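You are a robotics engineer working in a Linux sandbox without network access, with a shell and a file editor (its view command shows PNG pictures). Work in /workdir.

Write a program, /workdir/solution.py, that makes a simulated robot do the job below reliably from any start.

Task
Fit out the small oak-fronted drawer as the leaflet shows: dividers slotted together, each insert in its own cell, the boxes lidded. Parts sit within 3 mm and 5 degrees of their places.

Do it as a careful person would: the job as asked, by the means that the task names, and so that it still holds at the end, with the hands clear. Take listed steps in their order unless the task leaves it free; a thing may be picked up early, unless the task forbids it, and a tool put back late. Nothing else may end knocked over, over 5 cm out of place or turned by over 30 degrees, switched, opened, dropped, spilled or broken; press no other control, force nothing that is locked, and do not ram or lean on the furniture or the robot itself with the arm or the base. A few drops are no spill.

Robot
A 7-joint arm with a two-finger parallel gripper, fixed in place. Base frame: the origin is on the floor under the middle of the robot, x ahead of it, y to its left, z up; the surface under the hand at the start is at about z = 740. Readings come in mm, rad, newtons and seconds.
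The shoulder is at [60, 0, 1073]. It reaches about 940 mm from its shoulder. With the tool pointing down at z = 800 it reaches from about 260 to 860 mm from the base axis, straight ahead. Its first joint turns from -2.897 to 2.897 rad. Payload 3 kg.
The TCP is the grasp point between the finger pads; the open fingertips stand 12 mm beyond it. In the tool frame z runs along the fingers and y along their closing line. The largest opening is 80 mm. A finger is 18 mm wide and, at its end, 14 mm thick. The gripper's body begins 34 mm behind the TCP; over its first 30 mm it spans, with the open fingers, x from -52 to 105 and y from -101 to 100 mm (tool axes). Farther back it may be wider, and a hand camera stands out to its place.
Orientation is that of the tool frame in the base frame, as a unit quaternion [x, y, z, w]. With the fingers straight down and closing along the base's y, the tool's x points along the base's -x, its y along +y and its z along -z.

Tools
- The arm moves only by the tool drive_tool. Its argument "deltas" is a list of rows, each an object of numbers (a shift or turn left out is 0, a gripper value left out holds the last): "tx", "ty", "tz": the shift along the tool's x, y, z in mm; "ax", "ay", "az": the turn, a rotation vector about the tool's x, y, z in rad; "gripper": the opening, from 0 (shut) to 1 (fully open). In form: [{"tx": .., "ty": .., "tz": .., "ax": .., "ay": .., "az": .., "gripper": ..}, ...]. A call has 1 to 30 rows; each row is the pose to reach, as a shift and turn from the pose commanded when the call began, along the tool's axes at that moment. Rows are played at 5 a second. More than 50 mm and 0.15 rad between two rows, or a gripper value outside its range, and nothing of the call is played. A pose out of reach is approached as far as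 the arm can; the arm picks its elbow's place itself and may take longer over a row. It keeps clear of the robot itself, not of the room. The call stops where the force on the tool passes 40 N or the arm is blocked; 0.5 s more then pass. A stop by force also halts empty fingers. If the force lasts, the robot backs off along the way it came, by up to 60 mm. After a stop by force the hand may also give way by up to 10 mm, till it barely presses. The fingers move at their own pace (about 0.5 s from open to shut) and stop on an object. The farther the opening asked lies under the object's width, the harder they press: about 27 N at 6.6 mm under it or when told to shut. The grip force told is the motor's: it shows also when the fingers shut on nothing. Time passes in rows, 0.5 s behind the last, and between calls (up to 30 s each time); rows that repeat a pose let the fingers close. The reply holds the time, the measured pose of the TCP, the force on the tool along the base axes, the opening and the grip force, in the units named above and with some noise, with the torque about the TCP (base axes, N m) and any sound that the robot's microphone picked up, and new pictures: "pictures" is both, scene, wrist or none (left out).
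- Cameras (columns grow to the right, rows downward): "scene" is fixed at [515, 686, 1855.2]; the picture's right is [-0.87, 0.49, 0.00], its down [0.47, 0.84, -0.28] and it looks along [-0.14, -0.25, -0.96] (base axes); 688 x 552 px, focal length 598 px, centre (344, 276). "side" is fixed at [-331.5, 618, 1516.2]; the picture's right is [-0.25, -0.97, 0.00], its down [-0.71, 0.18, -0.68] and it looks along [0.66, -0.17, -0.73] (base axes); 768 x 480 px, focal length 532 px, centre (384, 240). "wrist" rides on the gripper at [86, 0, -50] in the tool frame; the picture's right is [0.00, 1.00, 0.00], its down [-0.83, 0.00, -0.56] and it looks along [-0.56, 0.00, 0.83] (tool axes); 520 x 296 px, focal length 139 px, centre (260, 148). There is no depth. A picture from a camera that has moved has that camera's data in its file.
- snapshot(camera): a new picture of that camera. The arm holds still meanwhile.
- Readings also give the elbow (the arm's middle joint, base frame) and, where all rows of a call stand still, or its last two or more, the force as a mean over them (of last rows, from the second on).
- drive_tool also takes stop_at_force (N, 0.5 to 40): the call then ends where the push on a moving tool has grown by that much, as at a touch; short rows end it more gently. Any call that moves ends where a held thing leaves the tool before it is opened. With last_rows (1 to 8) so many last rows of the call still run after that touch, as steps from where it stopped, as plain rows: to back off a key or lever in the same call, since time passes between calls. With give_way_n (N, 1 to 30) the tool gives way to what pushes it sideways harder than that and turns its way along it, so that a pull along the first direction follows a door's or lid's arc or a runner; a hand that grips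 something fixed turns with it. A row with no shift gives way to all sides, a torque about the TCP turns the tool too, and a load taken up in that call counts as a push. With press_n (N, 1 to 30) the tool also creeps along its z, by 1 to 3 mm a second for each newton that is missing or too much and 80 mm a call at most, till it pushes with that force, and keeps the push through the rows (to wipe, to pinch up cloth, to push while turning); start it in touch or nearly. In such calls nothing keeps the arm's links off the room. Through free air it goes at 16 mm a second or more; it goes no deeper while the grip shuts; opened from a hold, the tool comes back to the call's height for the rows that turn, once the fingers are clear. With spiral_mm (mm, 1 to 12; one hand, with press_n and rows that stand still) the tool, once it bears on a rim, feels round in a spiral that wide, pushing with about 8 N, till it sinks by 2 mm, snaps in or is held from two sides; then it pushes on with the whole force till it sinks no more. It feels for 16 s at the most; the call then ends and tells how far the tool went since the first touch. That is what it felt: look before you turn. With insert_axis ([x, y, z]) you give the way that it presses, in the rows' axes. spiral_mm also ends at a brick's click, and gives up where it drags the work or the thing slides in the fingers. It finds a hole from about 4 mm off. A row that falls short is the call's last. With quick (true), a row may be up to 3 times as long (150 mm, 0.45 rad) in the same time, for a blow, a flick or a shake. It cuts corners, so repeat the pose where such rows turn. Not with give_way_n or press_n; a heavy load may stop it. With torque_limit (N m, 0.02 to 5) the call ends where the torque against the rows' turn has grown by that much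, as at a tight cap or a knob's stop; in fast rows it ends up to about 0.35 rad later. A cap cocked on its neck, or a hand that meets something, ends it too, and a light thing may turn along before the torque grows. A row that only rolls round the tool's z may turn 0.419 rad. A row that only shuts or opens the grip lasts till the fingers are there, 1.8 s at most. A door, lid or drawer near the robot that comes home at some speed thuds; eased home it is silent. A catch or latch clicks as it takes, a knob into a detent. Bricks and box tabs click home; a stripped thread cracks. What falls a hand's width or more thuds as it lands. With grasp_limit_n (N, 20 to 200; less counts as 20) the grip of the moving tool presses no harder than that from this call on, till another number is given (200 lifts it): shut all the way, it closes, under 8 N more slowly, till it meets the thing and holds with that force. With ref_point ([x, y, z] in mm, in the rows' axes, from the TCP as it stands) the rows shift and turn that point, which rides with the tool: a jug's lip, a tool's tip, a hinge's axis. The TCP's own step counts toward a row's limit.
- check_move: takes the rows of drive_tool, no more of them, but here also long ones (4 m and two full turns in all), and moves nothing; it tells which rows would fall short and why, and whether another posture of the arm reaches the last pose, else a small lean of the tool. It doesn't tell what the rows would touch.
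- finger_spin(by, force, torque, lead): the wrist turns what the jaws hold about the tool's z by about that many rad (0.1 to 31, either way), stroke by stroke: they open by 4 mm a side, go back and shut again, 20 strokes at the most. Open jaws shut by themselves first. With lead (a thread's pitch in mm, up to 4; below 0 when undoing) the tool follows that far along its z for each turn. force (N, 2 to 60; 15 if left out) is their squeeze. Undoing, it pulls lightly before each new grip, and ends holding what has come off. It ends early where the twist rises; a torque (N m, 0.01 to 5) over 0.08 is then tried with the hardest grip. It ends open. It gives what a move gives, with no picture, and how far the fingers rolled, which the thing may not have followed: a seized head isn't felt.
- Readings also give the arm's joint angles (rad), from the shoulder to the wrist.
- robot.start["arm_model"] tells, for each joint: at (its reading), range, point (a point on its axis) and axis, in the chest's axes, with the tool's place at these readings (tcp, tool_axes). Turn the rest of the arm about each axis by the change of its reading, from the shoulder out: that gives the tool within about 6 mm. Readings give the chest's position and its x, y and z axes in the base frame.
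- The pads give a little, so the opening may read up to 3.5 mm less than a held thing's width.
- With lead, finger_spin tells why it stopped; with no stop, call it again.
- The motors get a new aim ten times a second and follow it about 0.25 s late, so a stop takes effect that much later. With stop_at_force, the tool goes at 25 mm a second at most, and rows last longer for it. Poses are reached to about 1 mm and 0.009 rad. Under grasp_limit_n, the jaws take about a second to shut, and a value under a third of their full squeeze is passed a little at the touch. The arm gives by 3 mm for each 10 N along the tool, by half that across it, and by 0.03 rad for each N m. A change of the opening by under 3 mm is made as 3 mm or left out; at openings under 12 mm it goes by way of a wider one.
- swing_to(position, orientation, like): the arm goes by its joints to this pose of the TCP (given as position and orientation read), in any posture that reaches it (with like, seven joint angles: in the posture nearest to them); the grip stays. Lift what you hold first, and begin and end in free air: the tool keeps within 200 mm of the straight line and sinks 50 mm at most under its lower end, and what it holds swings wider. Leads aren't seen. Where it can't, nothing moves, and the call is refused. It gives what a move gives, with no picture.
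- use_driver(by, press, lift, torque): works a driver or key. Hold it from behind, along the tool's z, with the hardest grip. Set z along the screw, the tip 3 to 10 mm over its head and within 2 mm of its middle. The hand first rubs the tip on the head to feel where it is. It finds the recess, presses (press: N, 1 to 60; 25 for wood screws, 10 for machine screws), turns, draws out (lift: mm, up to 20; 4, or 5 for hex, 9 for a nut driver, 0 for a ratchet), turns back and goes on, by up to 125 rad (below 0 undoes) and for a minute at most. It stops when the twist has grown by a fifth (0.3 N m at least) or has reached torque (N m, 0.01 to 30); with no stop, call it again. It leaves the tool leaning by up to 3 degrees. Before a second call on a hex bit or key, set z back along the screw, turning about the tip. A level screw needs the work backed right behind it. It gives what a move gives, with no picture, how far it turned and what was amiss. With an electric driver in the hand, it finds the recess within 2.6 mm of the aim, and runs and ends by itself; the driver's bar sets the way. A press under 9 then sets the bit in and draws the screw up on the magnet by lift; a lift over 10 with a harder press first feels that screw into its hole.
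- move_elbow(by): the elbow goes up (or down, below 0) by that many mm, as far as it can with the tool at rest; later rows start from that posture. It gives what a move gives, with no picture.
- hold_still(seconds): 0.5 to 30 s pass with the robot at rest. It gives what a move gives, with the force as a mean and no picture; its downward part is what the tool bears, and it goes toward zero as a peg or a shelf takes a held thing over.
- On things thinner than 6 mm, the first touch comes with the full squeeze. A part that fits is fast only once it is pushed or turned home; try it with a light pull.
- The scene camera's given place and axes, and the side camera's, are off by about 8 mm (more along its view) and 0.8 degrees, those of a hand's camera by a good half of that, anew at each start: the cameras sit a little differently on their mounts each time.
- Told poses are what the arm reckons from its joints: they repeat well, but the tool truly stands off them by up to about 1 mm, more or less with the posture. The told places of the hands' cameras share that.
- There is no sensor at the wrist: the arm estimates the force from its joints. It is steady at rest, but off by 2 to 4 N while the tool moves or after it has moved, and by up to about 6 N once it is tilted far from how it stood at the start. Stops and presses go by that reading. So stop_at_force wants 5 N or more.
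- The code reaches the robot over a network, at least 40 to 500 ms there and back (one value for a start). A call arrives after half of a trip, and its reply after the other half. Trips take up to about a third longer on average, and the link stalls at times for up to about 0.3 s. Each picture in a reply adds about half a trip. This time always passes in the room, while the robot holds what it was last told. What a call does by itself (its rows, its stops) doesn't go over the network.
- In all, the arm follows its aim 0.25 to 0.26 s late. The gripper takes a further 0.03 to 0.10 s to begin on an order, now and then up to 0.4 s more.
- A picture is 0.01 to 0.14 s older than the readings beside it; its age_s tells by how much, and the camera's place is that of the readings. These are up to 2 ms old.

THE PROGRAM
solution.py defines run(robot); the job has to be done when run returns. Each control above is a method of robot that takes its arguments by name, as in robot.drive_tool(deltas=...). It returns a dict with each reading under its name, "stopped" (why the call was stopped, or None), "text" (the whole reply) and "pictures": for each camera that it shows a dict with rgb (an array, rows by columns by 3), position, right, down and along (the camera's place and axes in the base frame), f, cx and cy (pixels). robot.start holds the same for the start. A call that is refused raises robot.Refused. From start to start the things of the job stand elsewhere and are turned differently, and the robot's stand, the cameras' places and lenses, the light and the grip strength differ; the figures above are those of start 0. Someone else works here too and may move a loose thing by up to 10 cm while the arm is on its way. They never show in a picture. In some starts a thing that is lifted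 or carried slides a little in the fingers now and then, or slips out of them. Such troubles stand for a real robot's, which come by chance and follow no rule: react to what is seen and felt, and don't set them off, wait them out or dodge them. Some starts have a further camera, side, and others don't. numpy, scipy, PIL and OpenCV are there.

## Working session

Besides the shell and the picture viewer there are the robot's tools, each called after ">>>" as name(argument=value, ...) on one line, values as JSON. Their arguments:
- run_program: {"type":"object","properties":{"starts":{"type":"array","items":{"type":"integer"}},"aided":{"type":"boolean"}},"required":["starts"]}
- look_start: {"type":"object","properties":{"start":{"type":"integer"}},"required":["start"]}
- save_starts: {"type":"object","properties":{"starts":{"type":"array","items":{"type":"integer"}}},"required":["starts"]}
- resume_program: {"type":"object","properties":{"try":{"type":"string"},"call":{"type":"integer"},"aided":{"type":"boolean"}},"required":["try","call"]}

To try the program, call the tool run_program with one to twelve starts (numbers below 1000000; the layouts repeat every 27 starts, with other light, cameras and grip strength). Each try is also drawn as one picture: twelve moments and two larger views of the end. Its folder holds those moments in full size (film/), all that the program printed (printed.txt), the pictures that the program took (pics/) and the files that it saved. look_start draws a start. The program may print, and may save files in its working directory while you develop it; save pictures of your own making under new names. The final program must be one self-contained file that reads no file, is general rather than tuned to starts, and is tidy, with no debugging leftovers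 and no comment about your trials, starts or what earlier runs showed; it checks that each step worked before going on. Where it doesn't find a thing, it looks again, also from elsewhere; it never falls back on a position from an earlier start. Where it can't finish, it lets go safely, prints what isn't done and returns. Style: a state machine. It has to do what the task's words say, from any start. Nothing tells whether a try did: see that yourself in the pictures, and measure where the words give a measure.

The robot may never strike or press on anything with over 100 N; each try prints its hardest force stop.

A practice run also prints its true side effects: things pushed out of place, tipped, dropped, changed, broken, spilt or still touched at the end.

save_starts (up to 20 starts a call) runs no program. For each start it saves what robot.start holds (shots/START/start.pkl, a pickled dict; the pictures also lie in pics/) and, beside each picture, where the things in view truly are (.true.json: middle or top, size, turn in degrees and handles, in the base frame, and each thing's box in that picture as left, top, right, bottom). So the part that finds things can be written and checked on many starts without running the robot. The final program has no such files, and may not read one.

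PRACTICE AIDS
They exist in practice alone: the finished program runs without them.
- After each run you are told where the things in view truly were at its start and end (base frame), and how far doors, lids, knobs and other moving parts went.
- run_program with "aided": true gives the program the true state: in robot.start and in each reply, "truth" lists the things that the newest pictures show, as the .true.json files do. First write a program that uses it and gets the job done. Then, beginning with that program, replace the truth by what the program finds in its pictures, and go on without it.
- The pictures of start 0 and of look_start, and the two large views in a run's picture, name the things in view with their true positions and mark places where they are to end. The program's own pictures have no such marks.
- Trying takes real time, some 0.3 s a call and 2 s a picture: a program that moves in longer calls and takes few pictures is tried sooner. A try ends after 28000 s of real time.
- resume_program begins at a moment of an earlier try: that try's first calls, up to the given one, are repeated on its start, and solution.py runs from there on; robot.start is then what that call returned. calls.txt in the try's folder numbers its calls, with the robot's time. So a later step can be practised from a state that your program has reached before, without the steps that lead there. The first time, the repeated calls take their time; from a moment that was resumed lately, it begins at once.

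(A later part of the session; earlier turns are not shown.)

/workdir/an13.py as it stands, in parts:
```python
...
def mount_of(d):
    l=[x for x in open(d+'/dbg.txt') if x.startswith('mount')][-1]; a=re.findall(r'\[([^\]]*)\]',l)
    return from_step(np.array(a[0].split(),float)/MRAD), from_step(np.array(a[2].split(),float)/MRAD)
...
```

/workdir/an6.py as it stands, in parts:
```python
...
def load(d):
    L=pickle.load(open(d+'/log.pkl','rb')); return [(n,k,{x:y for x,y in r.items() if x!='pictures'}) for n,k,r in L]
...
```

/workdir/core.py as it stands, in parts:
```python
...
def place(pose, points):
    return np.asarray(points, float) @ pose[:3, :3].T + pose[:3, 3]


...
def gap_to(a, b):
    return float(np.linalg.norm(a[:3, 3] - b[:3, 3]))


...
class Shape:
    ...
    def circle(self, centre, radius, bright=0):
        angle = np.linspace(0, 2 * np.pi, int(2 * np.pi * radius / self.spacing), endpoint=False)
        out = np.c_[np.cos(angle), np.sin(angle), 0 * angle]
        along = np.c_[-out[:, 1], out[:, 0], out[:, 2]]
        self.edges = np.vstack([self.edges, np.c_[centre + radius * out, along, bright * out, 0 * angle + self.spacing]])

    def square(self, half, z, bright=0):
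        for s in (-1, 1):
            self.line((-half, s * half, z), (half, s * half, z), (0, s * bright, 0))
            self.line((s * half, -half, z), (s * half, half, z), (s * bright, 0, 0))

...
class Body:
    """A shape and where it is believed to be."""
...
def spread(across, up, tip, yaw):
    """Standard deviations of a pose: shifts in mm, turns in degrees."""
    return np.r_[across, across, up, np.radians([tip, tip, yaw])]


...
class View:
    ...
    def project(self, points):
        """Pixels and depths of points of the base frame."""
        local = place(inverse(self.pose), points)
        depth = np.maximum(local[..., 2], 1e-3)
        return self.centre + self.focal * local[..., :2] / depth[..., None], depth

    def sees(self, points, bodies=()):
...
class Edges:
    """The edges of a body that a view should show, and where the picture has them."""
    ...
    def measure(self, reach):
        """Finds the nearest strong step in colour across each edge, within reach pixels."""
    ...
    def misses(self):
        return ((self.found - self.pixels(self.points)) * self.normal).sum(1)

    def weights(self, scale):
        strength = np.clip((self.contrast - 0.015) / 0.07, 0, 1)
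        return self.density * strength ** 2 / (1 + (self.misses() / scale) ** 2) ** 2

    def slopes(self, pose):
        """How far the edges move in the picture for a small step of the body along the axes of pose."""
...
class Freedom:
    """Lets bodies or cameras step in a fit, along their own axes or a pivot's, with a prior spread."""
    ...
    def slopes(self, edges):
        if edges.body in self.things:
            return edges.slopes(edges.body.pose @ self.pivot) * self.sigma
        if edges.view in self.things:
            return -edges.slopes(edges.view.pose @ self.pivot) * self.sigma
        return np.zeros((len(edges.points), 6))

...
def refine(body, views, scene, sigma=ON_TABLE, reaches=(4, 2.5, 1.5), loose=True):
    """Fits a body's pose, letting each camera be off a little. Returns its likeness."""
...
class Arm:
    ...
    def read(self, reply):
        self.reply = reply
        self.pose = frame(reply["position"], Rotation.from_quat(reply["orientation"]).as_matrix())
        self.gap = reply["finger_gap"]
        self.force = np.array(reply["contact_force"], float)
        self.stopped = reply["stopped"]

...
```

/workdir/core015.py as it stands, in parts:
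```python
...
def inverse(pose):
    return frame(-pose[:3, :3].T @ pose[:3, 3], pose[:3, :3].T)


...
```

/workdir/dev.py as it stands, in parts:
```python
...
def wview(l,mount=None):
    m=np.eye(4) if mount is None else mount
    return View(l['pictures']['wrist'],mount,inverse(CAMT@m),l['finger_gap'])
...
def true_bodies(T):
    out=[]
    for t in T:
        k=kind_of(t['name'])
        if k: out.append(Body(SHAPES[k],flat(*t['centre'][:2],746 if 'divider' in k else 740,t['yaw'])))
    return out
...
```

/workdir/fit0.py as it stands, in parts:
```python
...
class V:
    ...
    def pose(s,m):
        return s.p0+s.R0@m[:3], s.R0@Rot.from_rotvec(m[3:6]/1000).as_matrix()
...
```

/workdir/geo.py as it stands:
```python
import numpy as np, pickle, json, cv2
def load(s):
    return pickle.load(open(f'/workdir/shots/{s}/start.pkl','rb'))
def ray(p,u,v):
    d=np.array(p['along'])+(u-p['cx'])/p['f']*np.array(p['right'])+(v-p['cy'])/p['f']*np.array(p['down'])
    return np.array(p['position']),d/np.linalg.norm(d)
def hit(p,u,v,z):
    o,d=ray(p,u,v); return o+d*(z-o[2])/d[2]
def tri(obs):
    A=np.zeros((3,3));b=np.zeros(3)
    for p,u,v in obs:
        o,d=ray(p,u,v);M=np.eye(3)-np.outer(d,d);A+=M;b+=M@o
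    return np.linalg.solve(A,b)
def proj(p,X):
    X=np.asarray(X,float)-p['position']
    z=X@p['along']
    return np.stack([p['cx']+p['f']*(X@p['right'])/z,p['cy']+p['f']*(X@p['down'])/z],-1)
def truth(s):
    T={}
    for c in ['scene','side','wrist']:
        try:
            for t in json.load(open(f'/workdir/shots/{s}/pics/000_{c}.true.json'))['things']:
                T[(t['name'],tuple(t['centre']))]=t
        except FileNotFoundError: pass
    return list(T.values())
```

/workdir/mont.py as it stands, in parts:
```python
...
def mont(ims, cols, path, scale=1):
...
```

View /workdir/v/a.png

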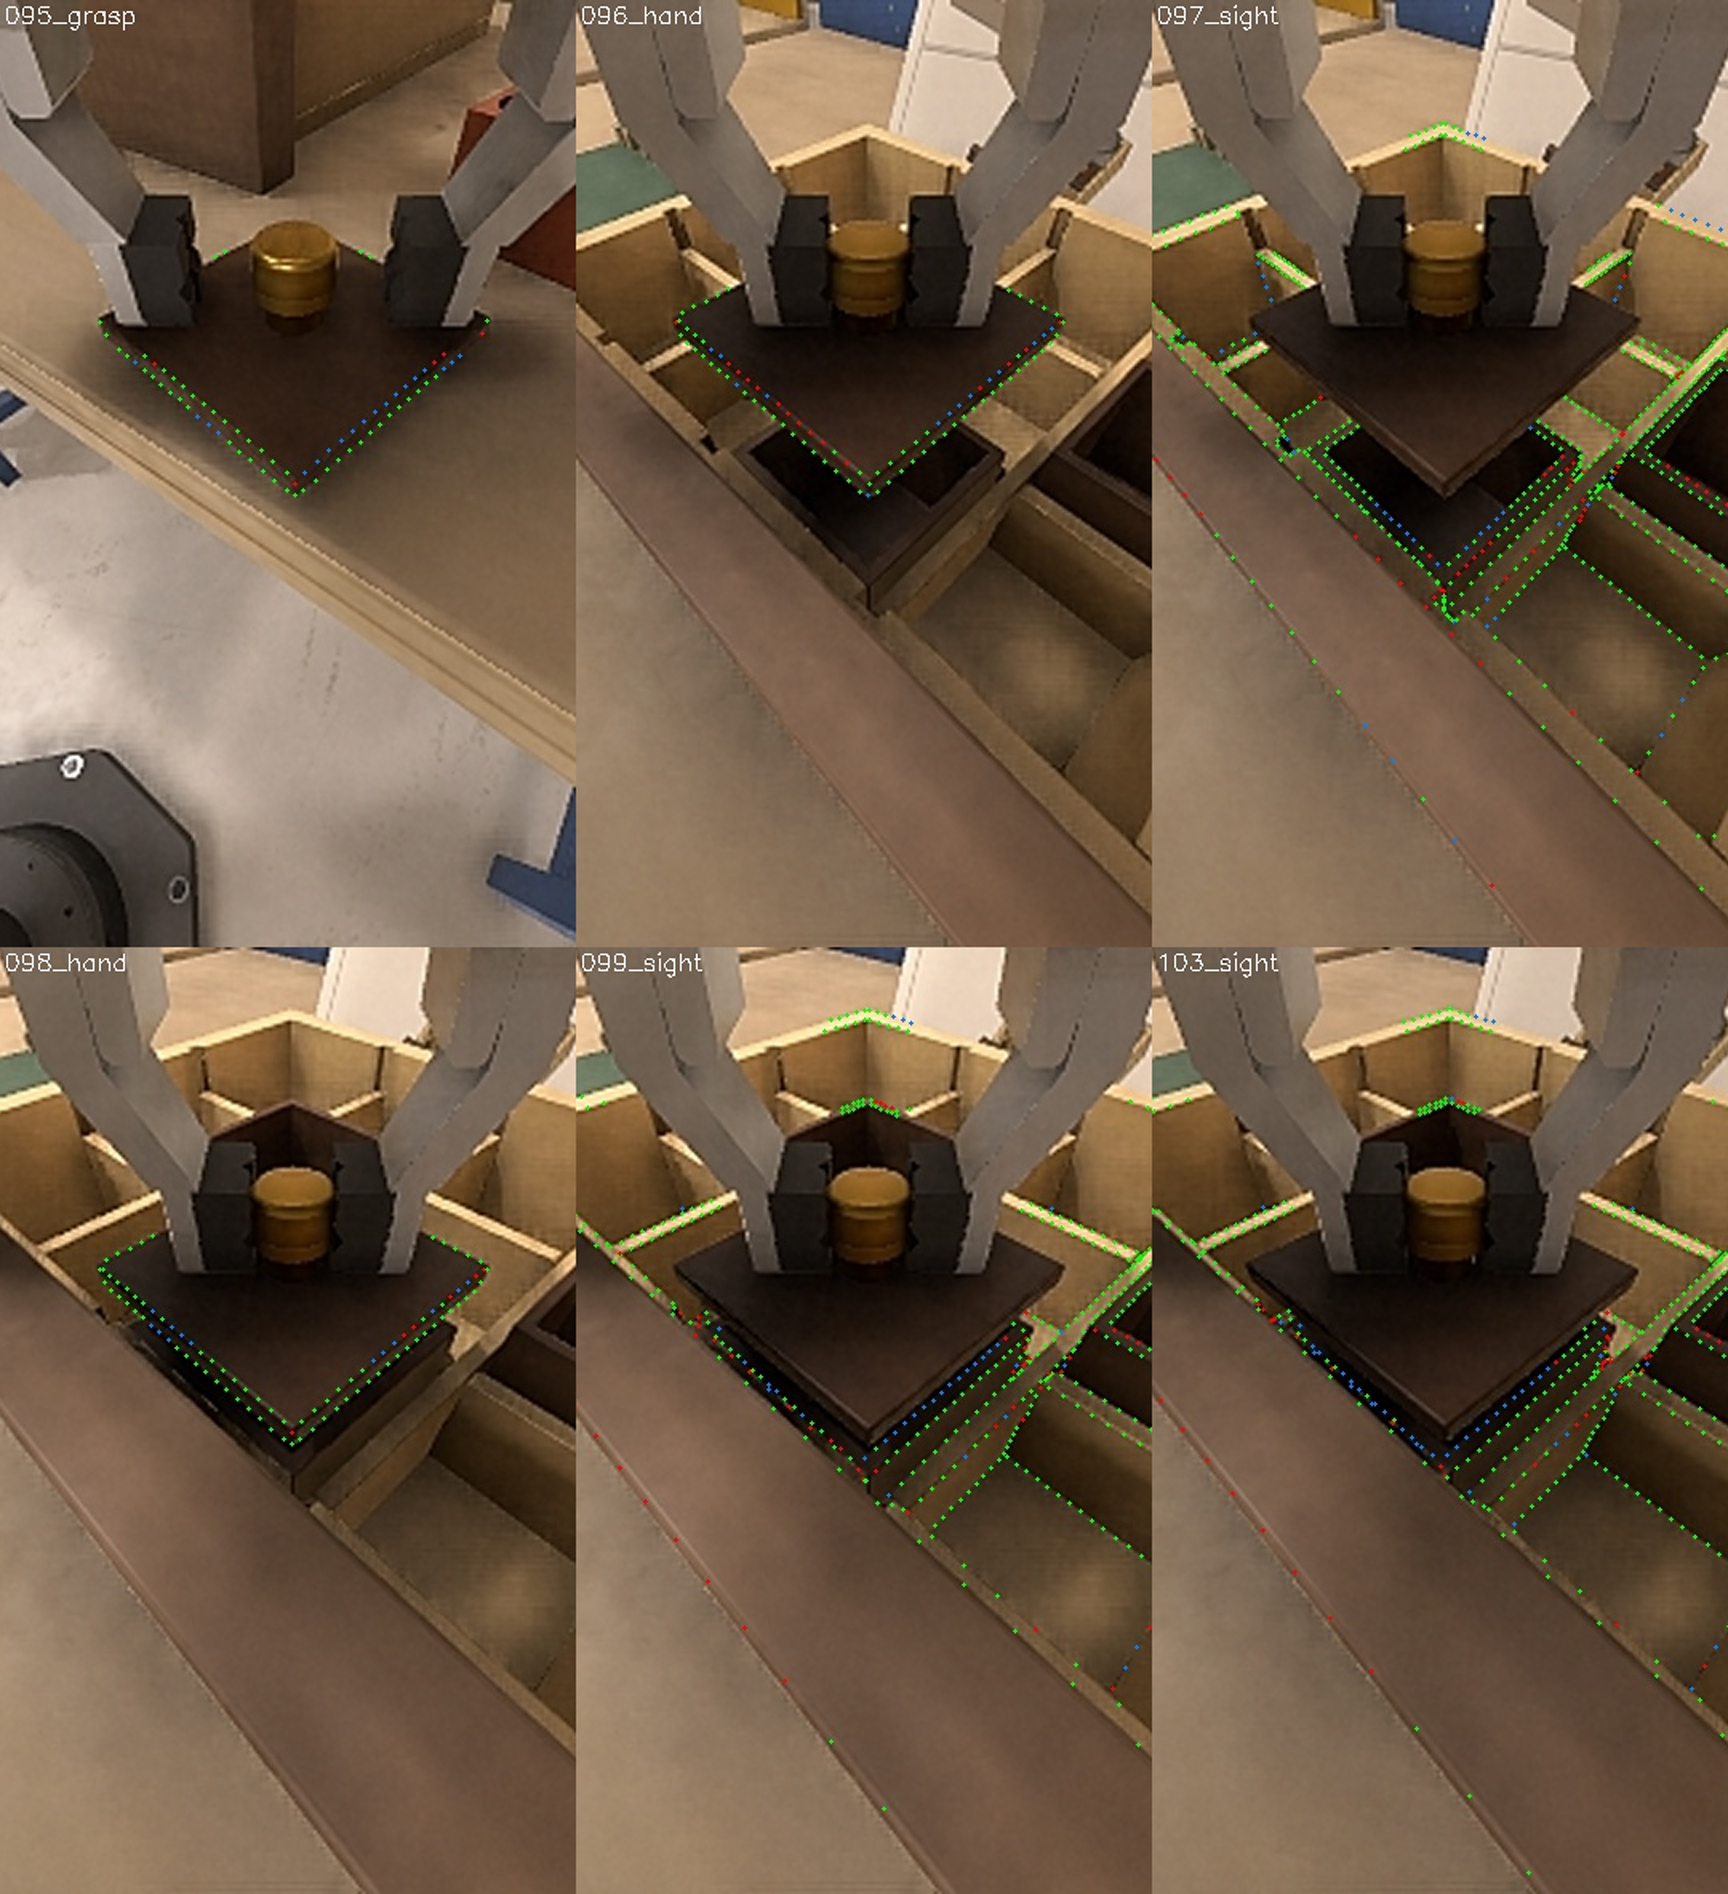

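```bash
cd /workdir && for s in 27 30 40 42 43 50 53 48; do echo -n "$s: "; awk '/^plan/{k=$2; if(k=="lid")printf " | %s%s t%d:",$4,$5,$(NF-2)} k=="lid"&&/^insert/{printf " %.1f",$2} k=="lid"&&/^sits/{printf " %s",substr($7,1,1)}' runs/017_start$s/dbg.txt; echo; done; for d in runs/015* runs/014*; do echo -n "$d: "; awk '/^plan/{k=$2; if(k=="lid")printf " | %s%s:",$4,$5} k=="lid"&&/^insert/{printf " %.1f",$2}' $d/dbg.txt; echo; done; for s in 27 30 40 42 43 50 53 48; do awk '/^plan/{k=$2} k=="box"&&/^insert/{printf " %.1f",$2}' runs/017_start$s/dbg.txt; echo -n " |"; done
```

```text
27:  | (33,-66) t0: 4.3 4.8 5.3 5.9 4.9 5.3 5.2 5.2 4.4 4.8 | (33,-66) t0: 3.4 F F | (33,-66) t0: 3.8 5.0 5.3 5.1 5.0 4.6 4.9 4.9 5.2 7.5 | (33,-66) t0: 0.2 T | (99,0) t0: -0.4 T | (-33,0) t0: -1.4 F T
30:  | (33,-66) t0: 4.8 5.1 5.9 5.4 -0.5 T | (99,0) t0: -1.7 T | (-33,0) t0: -1.5 F F | (-33,0) t0: | (-33,0) t0:
40:  | (33,-66) t0: -1.1 T | (99,0) t0: -0.5 T | (-33,0) t0: 5.1 5.0 4.0 5.3 8.3 8.3 7.9 8.8 8.3 8.6 | (-33,0) t0: 8.3 8.9 6.1 5.6 5.8 5.6 6.9 7.2 7.0 6.9 | (-33,0) t0: 5.4 5.2 5.5 5.4 5.6 5.7 5.8 6.0 5.9 5.7 | (-33,0) t0: 5.3 5.1 4.6 4.3 4.6 4.6 4.5 4.7 4.5 4.2 | (-33,0) t0: 4.4 4.1 3.9 3.5 3.7 3.5 3.6 3.7 3.8 4.0 | (-33,0) t0: 4.6 4.1 3.8 4.2 1.5 F F | (-33,0) t10: | (-33,0) t0: | (-33,0) t0: | (-33,0) t0:
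42:  | (33,-66) t0: 3.7 3.7 8.3 1.2 F T | (99,0) t0: -1.6 T | (-33,0) t10: -1.3 T
43:  | (33,-66) t0: 4.5 5.7 5.1 4.9 5.6 4.5 6.7 5.9 7.8 -0.9 F F | (33,-66) t0: -1.0 T | (99,0) t0: 3.8 4.7 -1.2 F F | (99,0) t0: | (99,0) t0: 6.8 1.7 T | (-33,0) t10: -1.2 T
50:  | (33,-66) t0: 3.7 4.2 5.8 5.7 6.8 6.0 9.6 2.1 T | (99,0) t0: -1.6 T | (-33,0) t20: -1.2 T
53:  | (33,-66) t0: -1.6 T | (99,0) t0: 4.4 0.4 T | (-33,0) t0: -1.0 T
48:  | (33,-66) t0: 3.0 T | (99,0) t0: -0.9 T | (-33,0) t10: -1.2 T
runs/015_start11: 
runs/015_start12: 
runs/015_start14:  | (33,-66): | (33,-66): | (33,-66): 12.1 13.0
runs/015_start17: 
runs/015_start2: 
runs/015_start4: 
runs/015_start5: 
runs/015_start6: 
runs/015_start7: 
runs/015_start9: 
runs/014_start1:  | (33,-66): -1.7 | (99,0): -1.0 | (-33,0): | (-33,0): -1.0
 -0.4 -0.8 -0.6 | -0.6 0.1 -0.2 | -0.6 -0.9 -0.5 | -0.7 -0.5 -0.9 | -0.5 -0.8 -0.4 | -0.5 -0.8 0.4 | 2.1 -0.7 -1.0 | -0.8 -1.0 -0.7 |
```

```bash
cd /workdir && cat > an14.py <<'E'
from an13 import *
import sys
d='runs/017_start53'; L=pickle.load(open(d+'/log.pkl','rb')); m,Dp=mount_of(d)
B=true_bodies(geo.truth(26)); txt=open(d+'/dbg.txt').read().split('\n')
first=[int(txt[i+1].split()[-1]) for i,l in enumerate(txt) if l.startswith('plan box')]
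print(first)
best=[]
for i in range(first[0],first[1]+15):
    r=L[i][2]
    if 'wrist' in r['pictures']:
        if 'finger_gap' not in r: r['finger_gap']=L[i-1][2]['finger_gap']
        v=wview(r,m)
        for b in B:
            if b.kind=='lid':
                e=place(inverse(b.pose),v.pose[:3,3]); vis=v.sees(place(b.pose,b.shape.edges[:,:3]),B).mean()
                if vis>.45: best.append((round(np.hypot(*e[:2])),round(e[2]),i,b,v))
ims=[]
for dist,h,i,b,v in sorted(best,key=lambda t:t[1]/t[0]+t[0]/400)[:4]:
    b=Body(b.shape,b.pose); print(dist,h,i,refine(b,[v],[],spread(3,0,0,3),loose=False))
    c=v.project(place(b.pose,(0,0,6)))[0].astype(int); k=10
    im=cv2.resize(v.rgb[...,::-1],None,fx=k,fy=k,interpolation=cv2.INTER_CUBIC); im=np.clip(255*(im/255.)**.6,0,255).astype(np.uint8)
    for x,y in itertools.product((-24.5,24.5),repeat=2):
        for q in (place(b.pose,(x,y,0)),place(b.pose,(x/24.5*29,y/24.5*29,6)),place(b.pose,(x/24.5*29,y/24.5*29,11.6))):
            cv2.circle(im,tuple(((v.project(q)[0]+.5)*k).astype(int).tolist()),3,(0,255,0),-1)
    im=np.pad(im,((400,400),(400,400),(0,0)))
    ims.append(im[c[1]*k+100:c[1]*k+700,c[0]*k:c[0]*k+800][::-1,::-1])
mont(ims,2,'v/a.png')
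E
python3 an14.py
```

```text
[541, 550, 563, 577]Traceback (most recent call last):
  File "/workdir/an14.py", line 19, in <module>
    b=Body(b.shape,b.pose); print(dist,h,i,refine(b,[v],[],spread(3,0,0,3),loose=False))
                                           ~~~~~~^^^^^^^^^^^^^^^^^^^^^^^^^^^^^^^^^^^^^^
  File "/workdir/core.py", line 544, in refine
    score = support(seen) * colour_match(body, views, scene)
                            ~~~~~~~~~~~~^^^^^^^^^^^^^^^^^^^^
  File "/workdir/core.py", line 483, in colour_match
    found = tones(view, seen) - table_colour(view, scene)
                                ~~~~~~~~~~~~^^^^^^^^^^^^^
  File "/workdir/core.py", line 465, in table_colour
    points = place(scene[0].pose, grid)
                   ~~~~~^^^
IndexError: list index out of range
```

View /workdir/v/a.png

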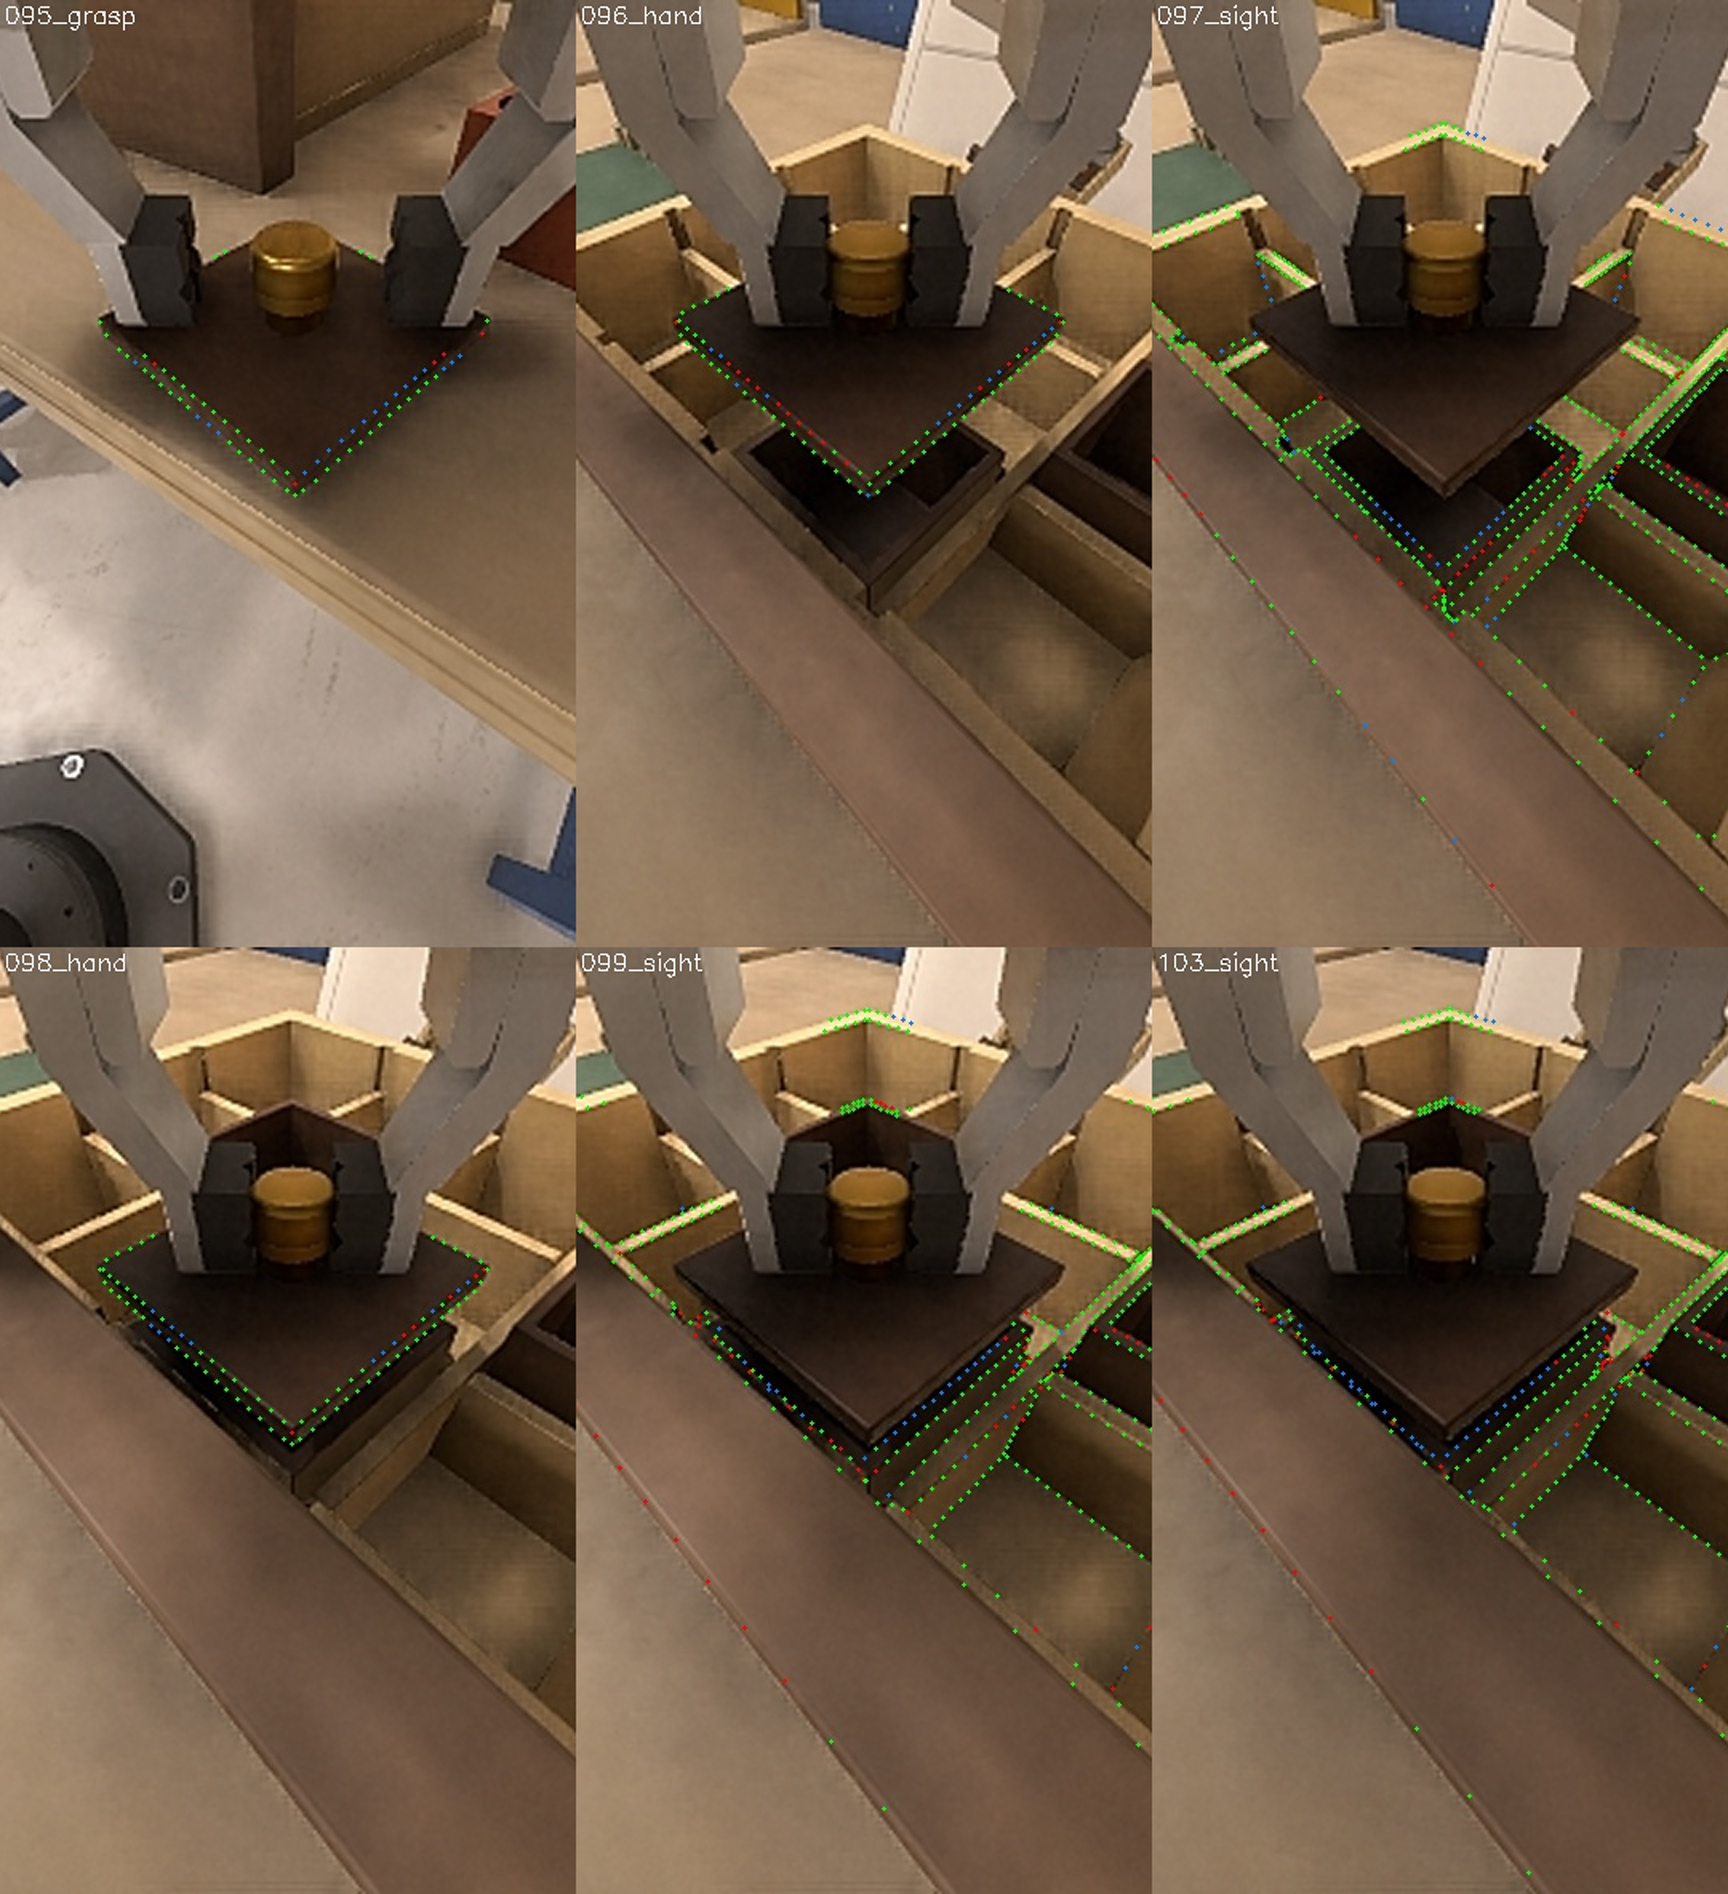

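```bash
cd /workdir && sed -i 's/refine(b,\[v\],\[\],/refine(b,[v],[Body(DRAWER,Dp)],/' an14.py && rm v/a.png && python3 an14.py
```

```text
[541, 550, 563, 577]
233 178 558 0.7366002494545216
231 184 564 0.763592826867784
249 190 541 0.520267431276998
233 194 563 0.8206292848220421
```

View /workdir/v/a.png

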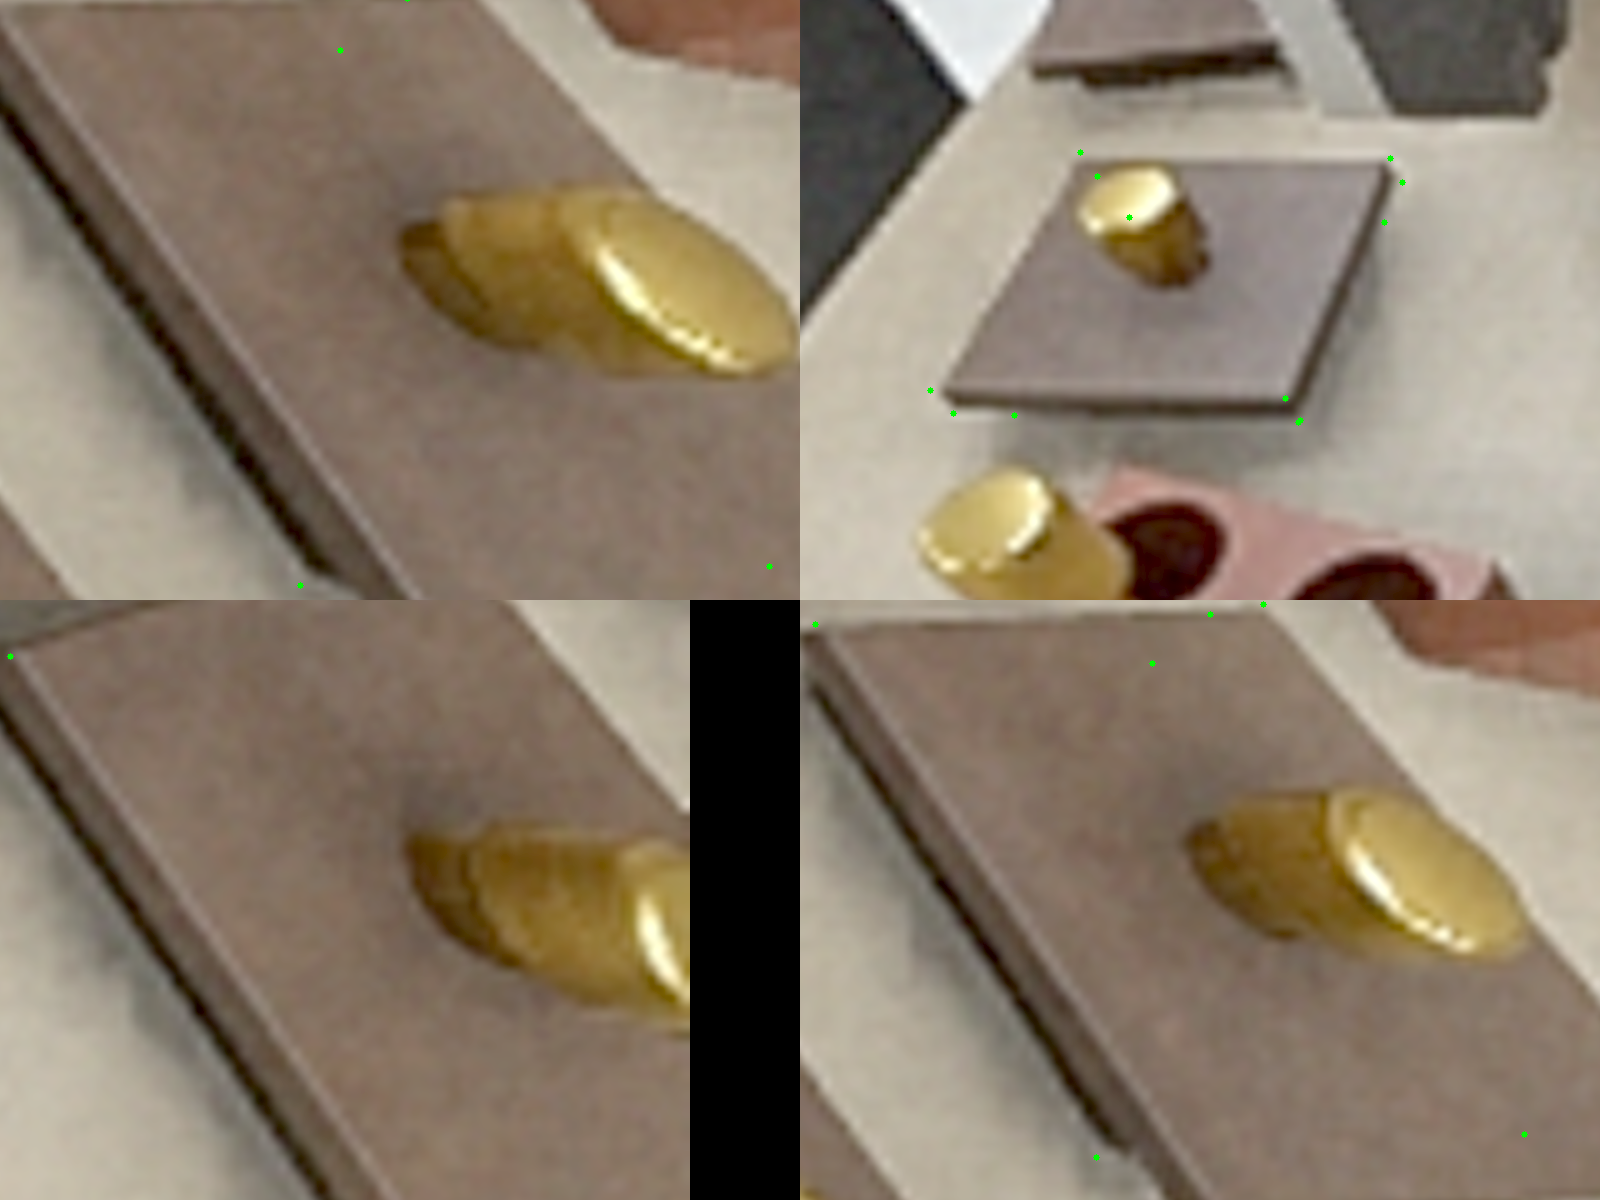

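```bash
cd /workdir && python3 - <<'E'
import geo
seen=set()
for t in geo.truth(26):
    if t['name'] not in seen: seen.add(t['name']); print(t)
E
cat > an15.py <<'E'
# fit the dimensions of edge groups against logged views of parts that still stand on the table
from an13 import *
import sys
def collect(runs,kind,maxd=260):
    out=[]
    for s in runs:
        d=f'runs/017_start{s}'; L=pickle.load(open(d+'/log.pkl','rb')); m,Dp=mount_of(d); B=true_bodies(geo.truth(s%27)); D=Body(DRAWER,Dp)
        txt=open(d+'/dbg.txt').read().split('\n'); ev=[]; call=0; cur=None
        for l in txt:
            if l.startswith('STATE'): call=int(l.split()[-1])
            if l.startswith('plan'): cur=np.array(re.findall(r'\[([^\]]*)\]',l)[0].split(),float)
            if l.startswith('gap'): ev.append((call,cur))
        gone={}
        for call,p in ev:
            b=min(B,key=lambda b:np.linalg.norm(b.pose[:3,3]-p))
            if np.linalg.norm(b.pose[:3,3]-p)<10 and b not in gone: gone[b]=next(i for i in range(call+1,len(L)) if L[i][1].get('deltas',[{}])[0].get('gripper',1)==0)
        per={}
        for i in range(3,len(L)):
            r=L[i][2]
            if 'wrist' not in r['pictures']: continue
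            r=dict(r); r.setdefault('finger_gap',L[i-1][2].get('finger_gap',80))
            sc=[D]+[b for b in B if gone.get(b,1e9)>i]; v=None
            for b in sc[1:]:
                if b.kind==kind and np.linalg.norm(np.array(r['pictures']['wrist']['position'])-b.pose[:3,3])<maxd and r['finger_gap']>20 and not 56<r['finger_gap']<59:
                    v=v or wview(r,m)
                    if v.sees(place(b.pose,b.shape.edges[:,:3]),sc).mean()>.3: per.setdefault(b,[]).append((v,sc))
        for b,vs in per.items():
            vs=sorted(vs,key=lambda t:gap_to(t[0].pose,b.pose))[:8]
            if len(vs)>2: out.append((b,vs))
    return out
def solve(data,shape,groups,iters=5):
    """groups: name -> (mask, outward direction per point)"""
    tot={g:np.zeros(2) for g in groups}; E0=shape.edges
    key={tuple(np.round(p,4)):k for k,p in enumerate(E0[:,:3])}
    for it in range(iters):
        key={tuple(p):k for k,p in enumerate(shape.edges[:,:3])}
        H=np.eye(2*len(groups))*.5; rhs=np.zeros(len(H)); st={g:[0,0] for g in groups}
        for b,vs in data:
            rows=[];w=[];y=[]
            for j,(v,sc) in enumerate(vs):
                told=v.pose; fit([v],[b],[Freedom([v],spread(1.5,.3,.1,.3))],sc,(3,2,1.5)) if it else None
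                e=Edges(v,b,sc).measure(2.5 if it<2 else 1.5); idx=np.array([key[tuple(p)] for p in e.points],int); S=e.slopes(b.pose); A=np.zeros((len(idx),len(H)+6*len(vs)))
                for k,(g,(mask,out)) in enumerate(groups.items()):
                    A[:,2*k]=(S[:,:3]*out[idx]).sum(1)*mask[idx]; A[:,2*k+1]=S[:,2]*mask[idx]
                    st[g][0]+=(e.weights(1.2)*mask[idx]).sum(); st[g][1]+=(e.density*mask[idx]).sum()
                A[:,len(H)+6*j:len(H)+6*j+6]=S*spread(1.5,.3,.1,1); rows.append(A); w.append(e.weights(1.0)*4); y.append(e.misses()); v.pose=told
            A=np.vstack(rows); w=np.concatenate(w); y=np.concatenate(y); N=A.T@(A*w[:,None]); r=A.T@(w*y); n=len(H)
            K=np.linalg.solve(N[n:,n:]+np.eye(len(N)-n),np.c_[N[n:,:n],r[n:]]); H+=N[:n,:n]-N[:n,n:]@K[:,:-1]; rhs+=r[:n]-N[:n,n:]@K[:,-1]
        if it==0: continue
        x=np.linalg.solve(H,rhs).reshape(-1,2)
        for (g,(mask,out)),d in zip(groups.items(),x):
            tot[g]+=d; shape.edges[:,:3]+=mask[:,None]*(out*d[0]+np.array([0,0,d[1]]))
    sd=np.sqrt(np.diag(np.linalg.inv(H))).reshape(-1,2)
    for g,s in zip(groups,sd): print('  ',g,'dr,dz',tot[g],'sd',s,'support',round(st[g][0]/(st[g][1]+1e-9),2),round(st[g][1]))
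def auto_groups(shape):
    E=shape.edges; G={}; P=E[:,:3]; vert=np.abs(E[:,5])>.9
    r=np.abs(P[:,:2]).max(1); rr=np.hypot(*P[:,:2].T); straight=(np.abs(E[:,3:5]).max(1)>.99999)
    out=np.where((np.abs(E[:,3])>.5)[:,None],[0,1,0],[1,0,0])*np.sign(P); rad=P*[1,1,0]/(rr[:,None]+1e-9)
    for z in np.unique(P[~vert,2]):
        lev=~vert&(P[:,2]==z)
        for h in np.unique(r[lev&straight].round(2)):
            m=lev&straight&(r.round(2)==h)
            if m.sum()>12: G[f'sq{h} z{z}']=(m*1.,out); lev=lev&~m
        for h in np.unique(rr[lev].round(2)):
            m=lev&(rr.round(2)==h)
            if m.sum()>12: G[f'ci{h} z{z}']=(m*1.,rad)
    if vert.any(): G['vert']=(vert*1.,np.sign(P)*[1,1,0])
    return G
if __name__=='__main__':
    for kind in sys.argv[1:]:
        sh=SHAPES[kind]
        if kind=='lid': sh.square(24.5,0); sh.circle((0,0,28),8); sh.boxes[-1,:4]*=.6
        data=collect((27,30,40,42,50,53,48),kind)
        for b,vs in data: refine(b,[v for v,_ in vs],vs[0][1],spread(3,0,0,3))
        print(kind,len(data),sum(len(v) for _,v in data)); solve(data,sh,auto_groups(sh),7)
E
(python3 an15.py lid stand cup > r1.txt 2>&1 & python3 an15.py box block > r2.txt 2>&1; wait); cat r1.txt r2.txt
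```

```text
{'name': 'long divider', 'centre': [214.0, 634.0, 766.0], 'size': [265.0, 6.0, 40.0], 'yaw': 45.0, 'tilt': 0, 'foot_top_z': [746.0, 786.0], 'box': [433, 0, 472, 46]}
{'name': 'short divider', 'centre': [185.0, 664.0, 766.0], 'size': [199.0, 6.0, 40.0], 'yaw': 45.0, 'tilt': 0, 'foot_top_z': [746.0, 786.0], 'box': [468, 0, 502, 8]}
{'name': 'walnut box', 'centre': [646.0, 471.0, 768.0], 'size': [58.0, 58.0, 56.0], 'yaw': 48.0, 'tilt': 0, 'foot_top_z': [740.0, 796.0], 'box': [278, 164, 307, 193]}
{'name': 'walnut lid', 'centre': [466.0, 145.0, 754.0], 'size': [58.0, 58.0, 28.0], 'yaw': -32.0, 'tilt': 0, 'foot_top_z': [740.0, 768.0], 'box': [158, 107, 186, 136]}
{'name': 'steel brush cup', 'centre': [859.0, 380.0, 783.0], 'size': [58.0, 58.0, 86.0], 'yaw': 123.0, 'tilt': 0, 'foot_top_z': [740.0, 826.0], 'box': [255, 204, 270, 233]}
{'name': 'cherry lipstick block', 'centre': [592.0, 209.0, 774.0], 'size': [58.0, 58.0, 68.0], 'yaw': -33.0, 'tilt': 0, 'foot_top_z': [740.0, 808.0], 'box': [193, 148, 220, 176]}
{'name': 'black ring stand', 'centre': [751.0, 31.0, 776.0], 'size': [58.0, 58.0, 72.0], 'yaw': -154.0, 'tilt': 0, 'foot_top_z': [740.0, 812.0], 'box': [157, 185, 179, 209]}
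lid 18 91
   sq24.5 z0.0 dr,dz [-1.76 -0.74] sd [0.33 0.18] support 0.95 91
   sq29.0 z6.0 dr,dz [-0.24  0.49] sd [1.41 1.41] support 0.0 0
   sq29.0 z11.6 dr,dz [ 0.16 -0.29] sd [0.02 0.09] support 0.83 4824
   ci8.0 z28.0 dr,dz [-0.5 -0.7] sd [0.02 0.07] support 0.69 1270
   vert dr,dz [-0.12  0.  ] sd [0.03 1.41] support 0.69 299
stand 7 41
   sq29.0 z0.0 dr,dz [-0.23  0.31] sd [1.41 1.41] support 0.0 0
   sq29.0 z13.5 dr,dz [ 0.01 -0.11] sd [0.04 0.14] support 0.84 1916
   vert dr,dz [-0.16 -0.  ] sd [1.41 1.41] support 0.0 0
cup 7 40
   ci27.8 z86.0 dr,dz [ 0.05 -0.6 ] sd [0.04 0.15] support 0.8 1168
box 11 46
   sq29.0 z0.0 dr,dz [-0.23  0.55] sd [1.41 1.41] support 0.0 0
   sq25.5 z56.0 dr,dz [-0.3   0.24] sd [0.03 0.12] support 0.58 2595
   sq29.0 z56.0 dr,dz [-0.21  0.26] sd [0.04 0.12] support 0.5 2887
   vert dr,dz [-0.17  0.  ] sd [1.41 1.41] support 0.0 0
block 14 96
   sq29.0 z0.0 dr,dz [-0.16  0.35] sd [1.41 1.41] support 0.0 0
   sq29.0 z30.0 dr,dz [ 0.04 -0.02] sd [0.01 0.01] support 0.85 4098
   vert dr,dz [-0.03 -0.  ] sd [0.01 1.41] support 0.85 1409
```

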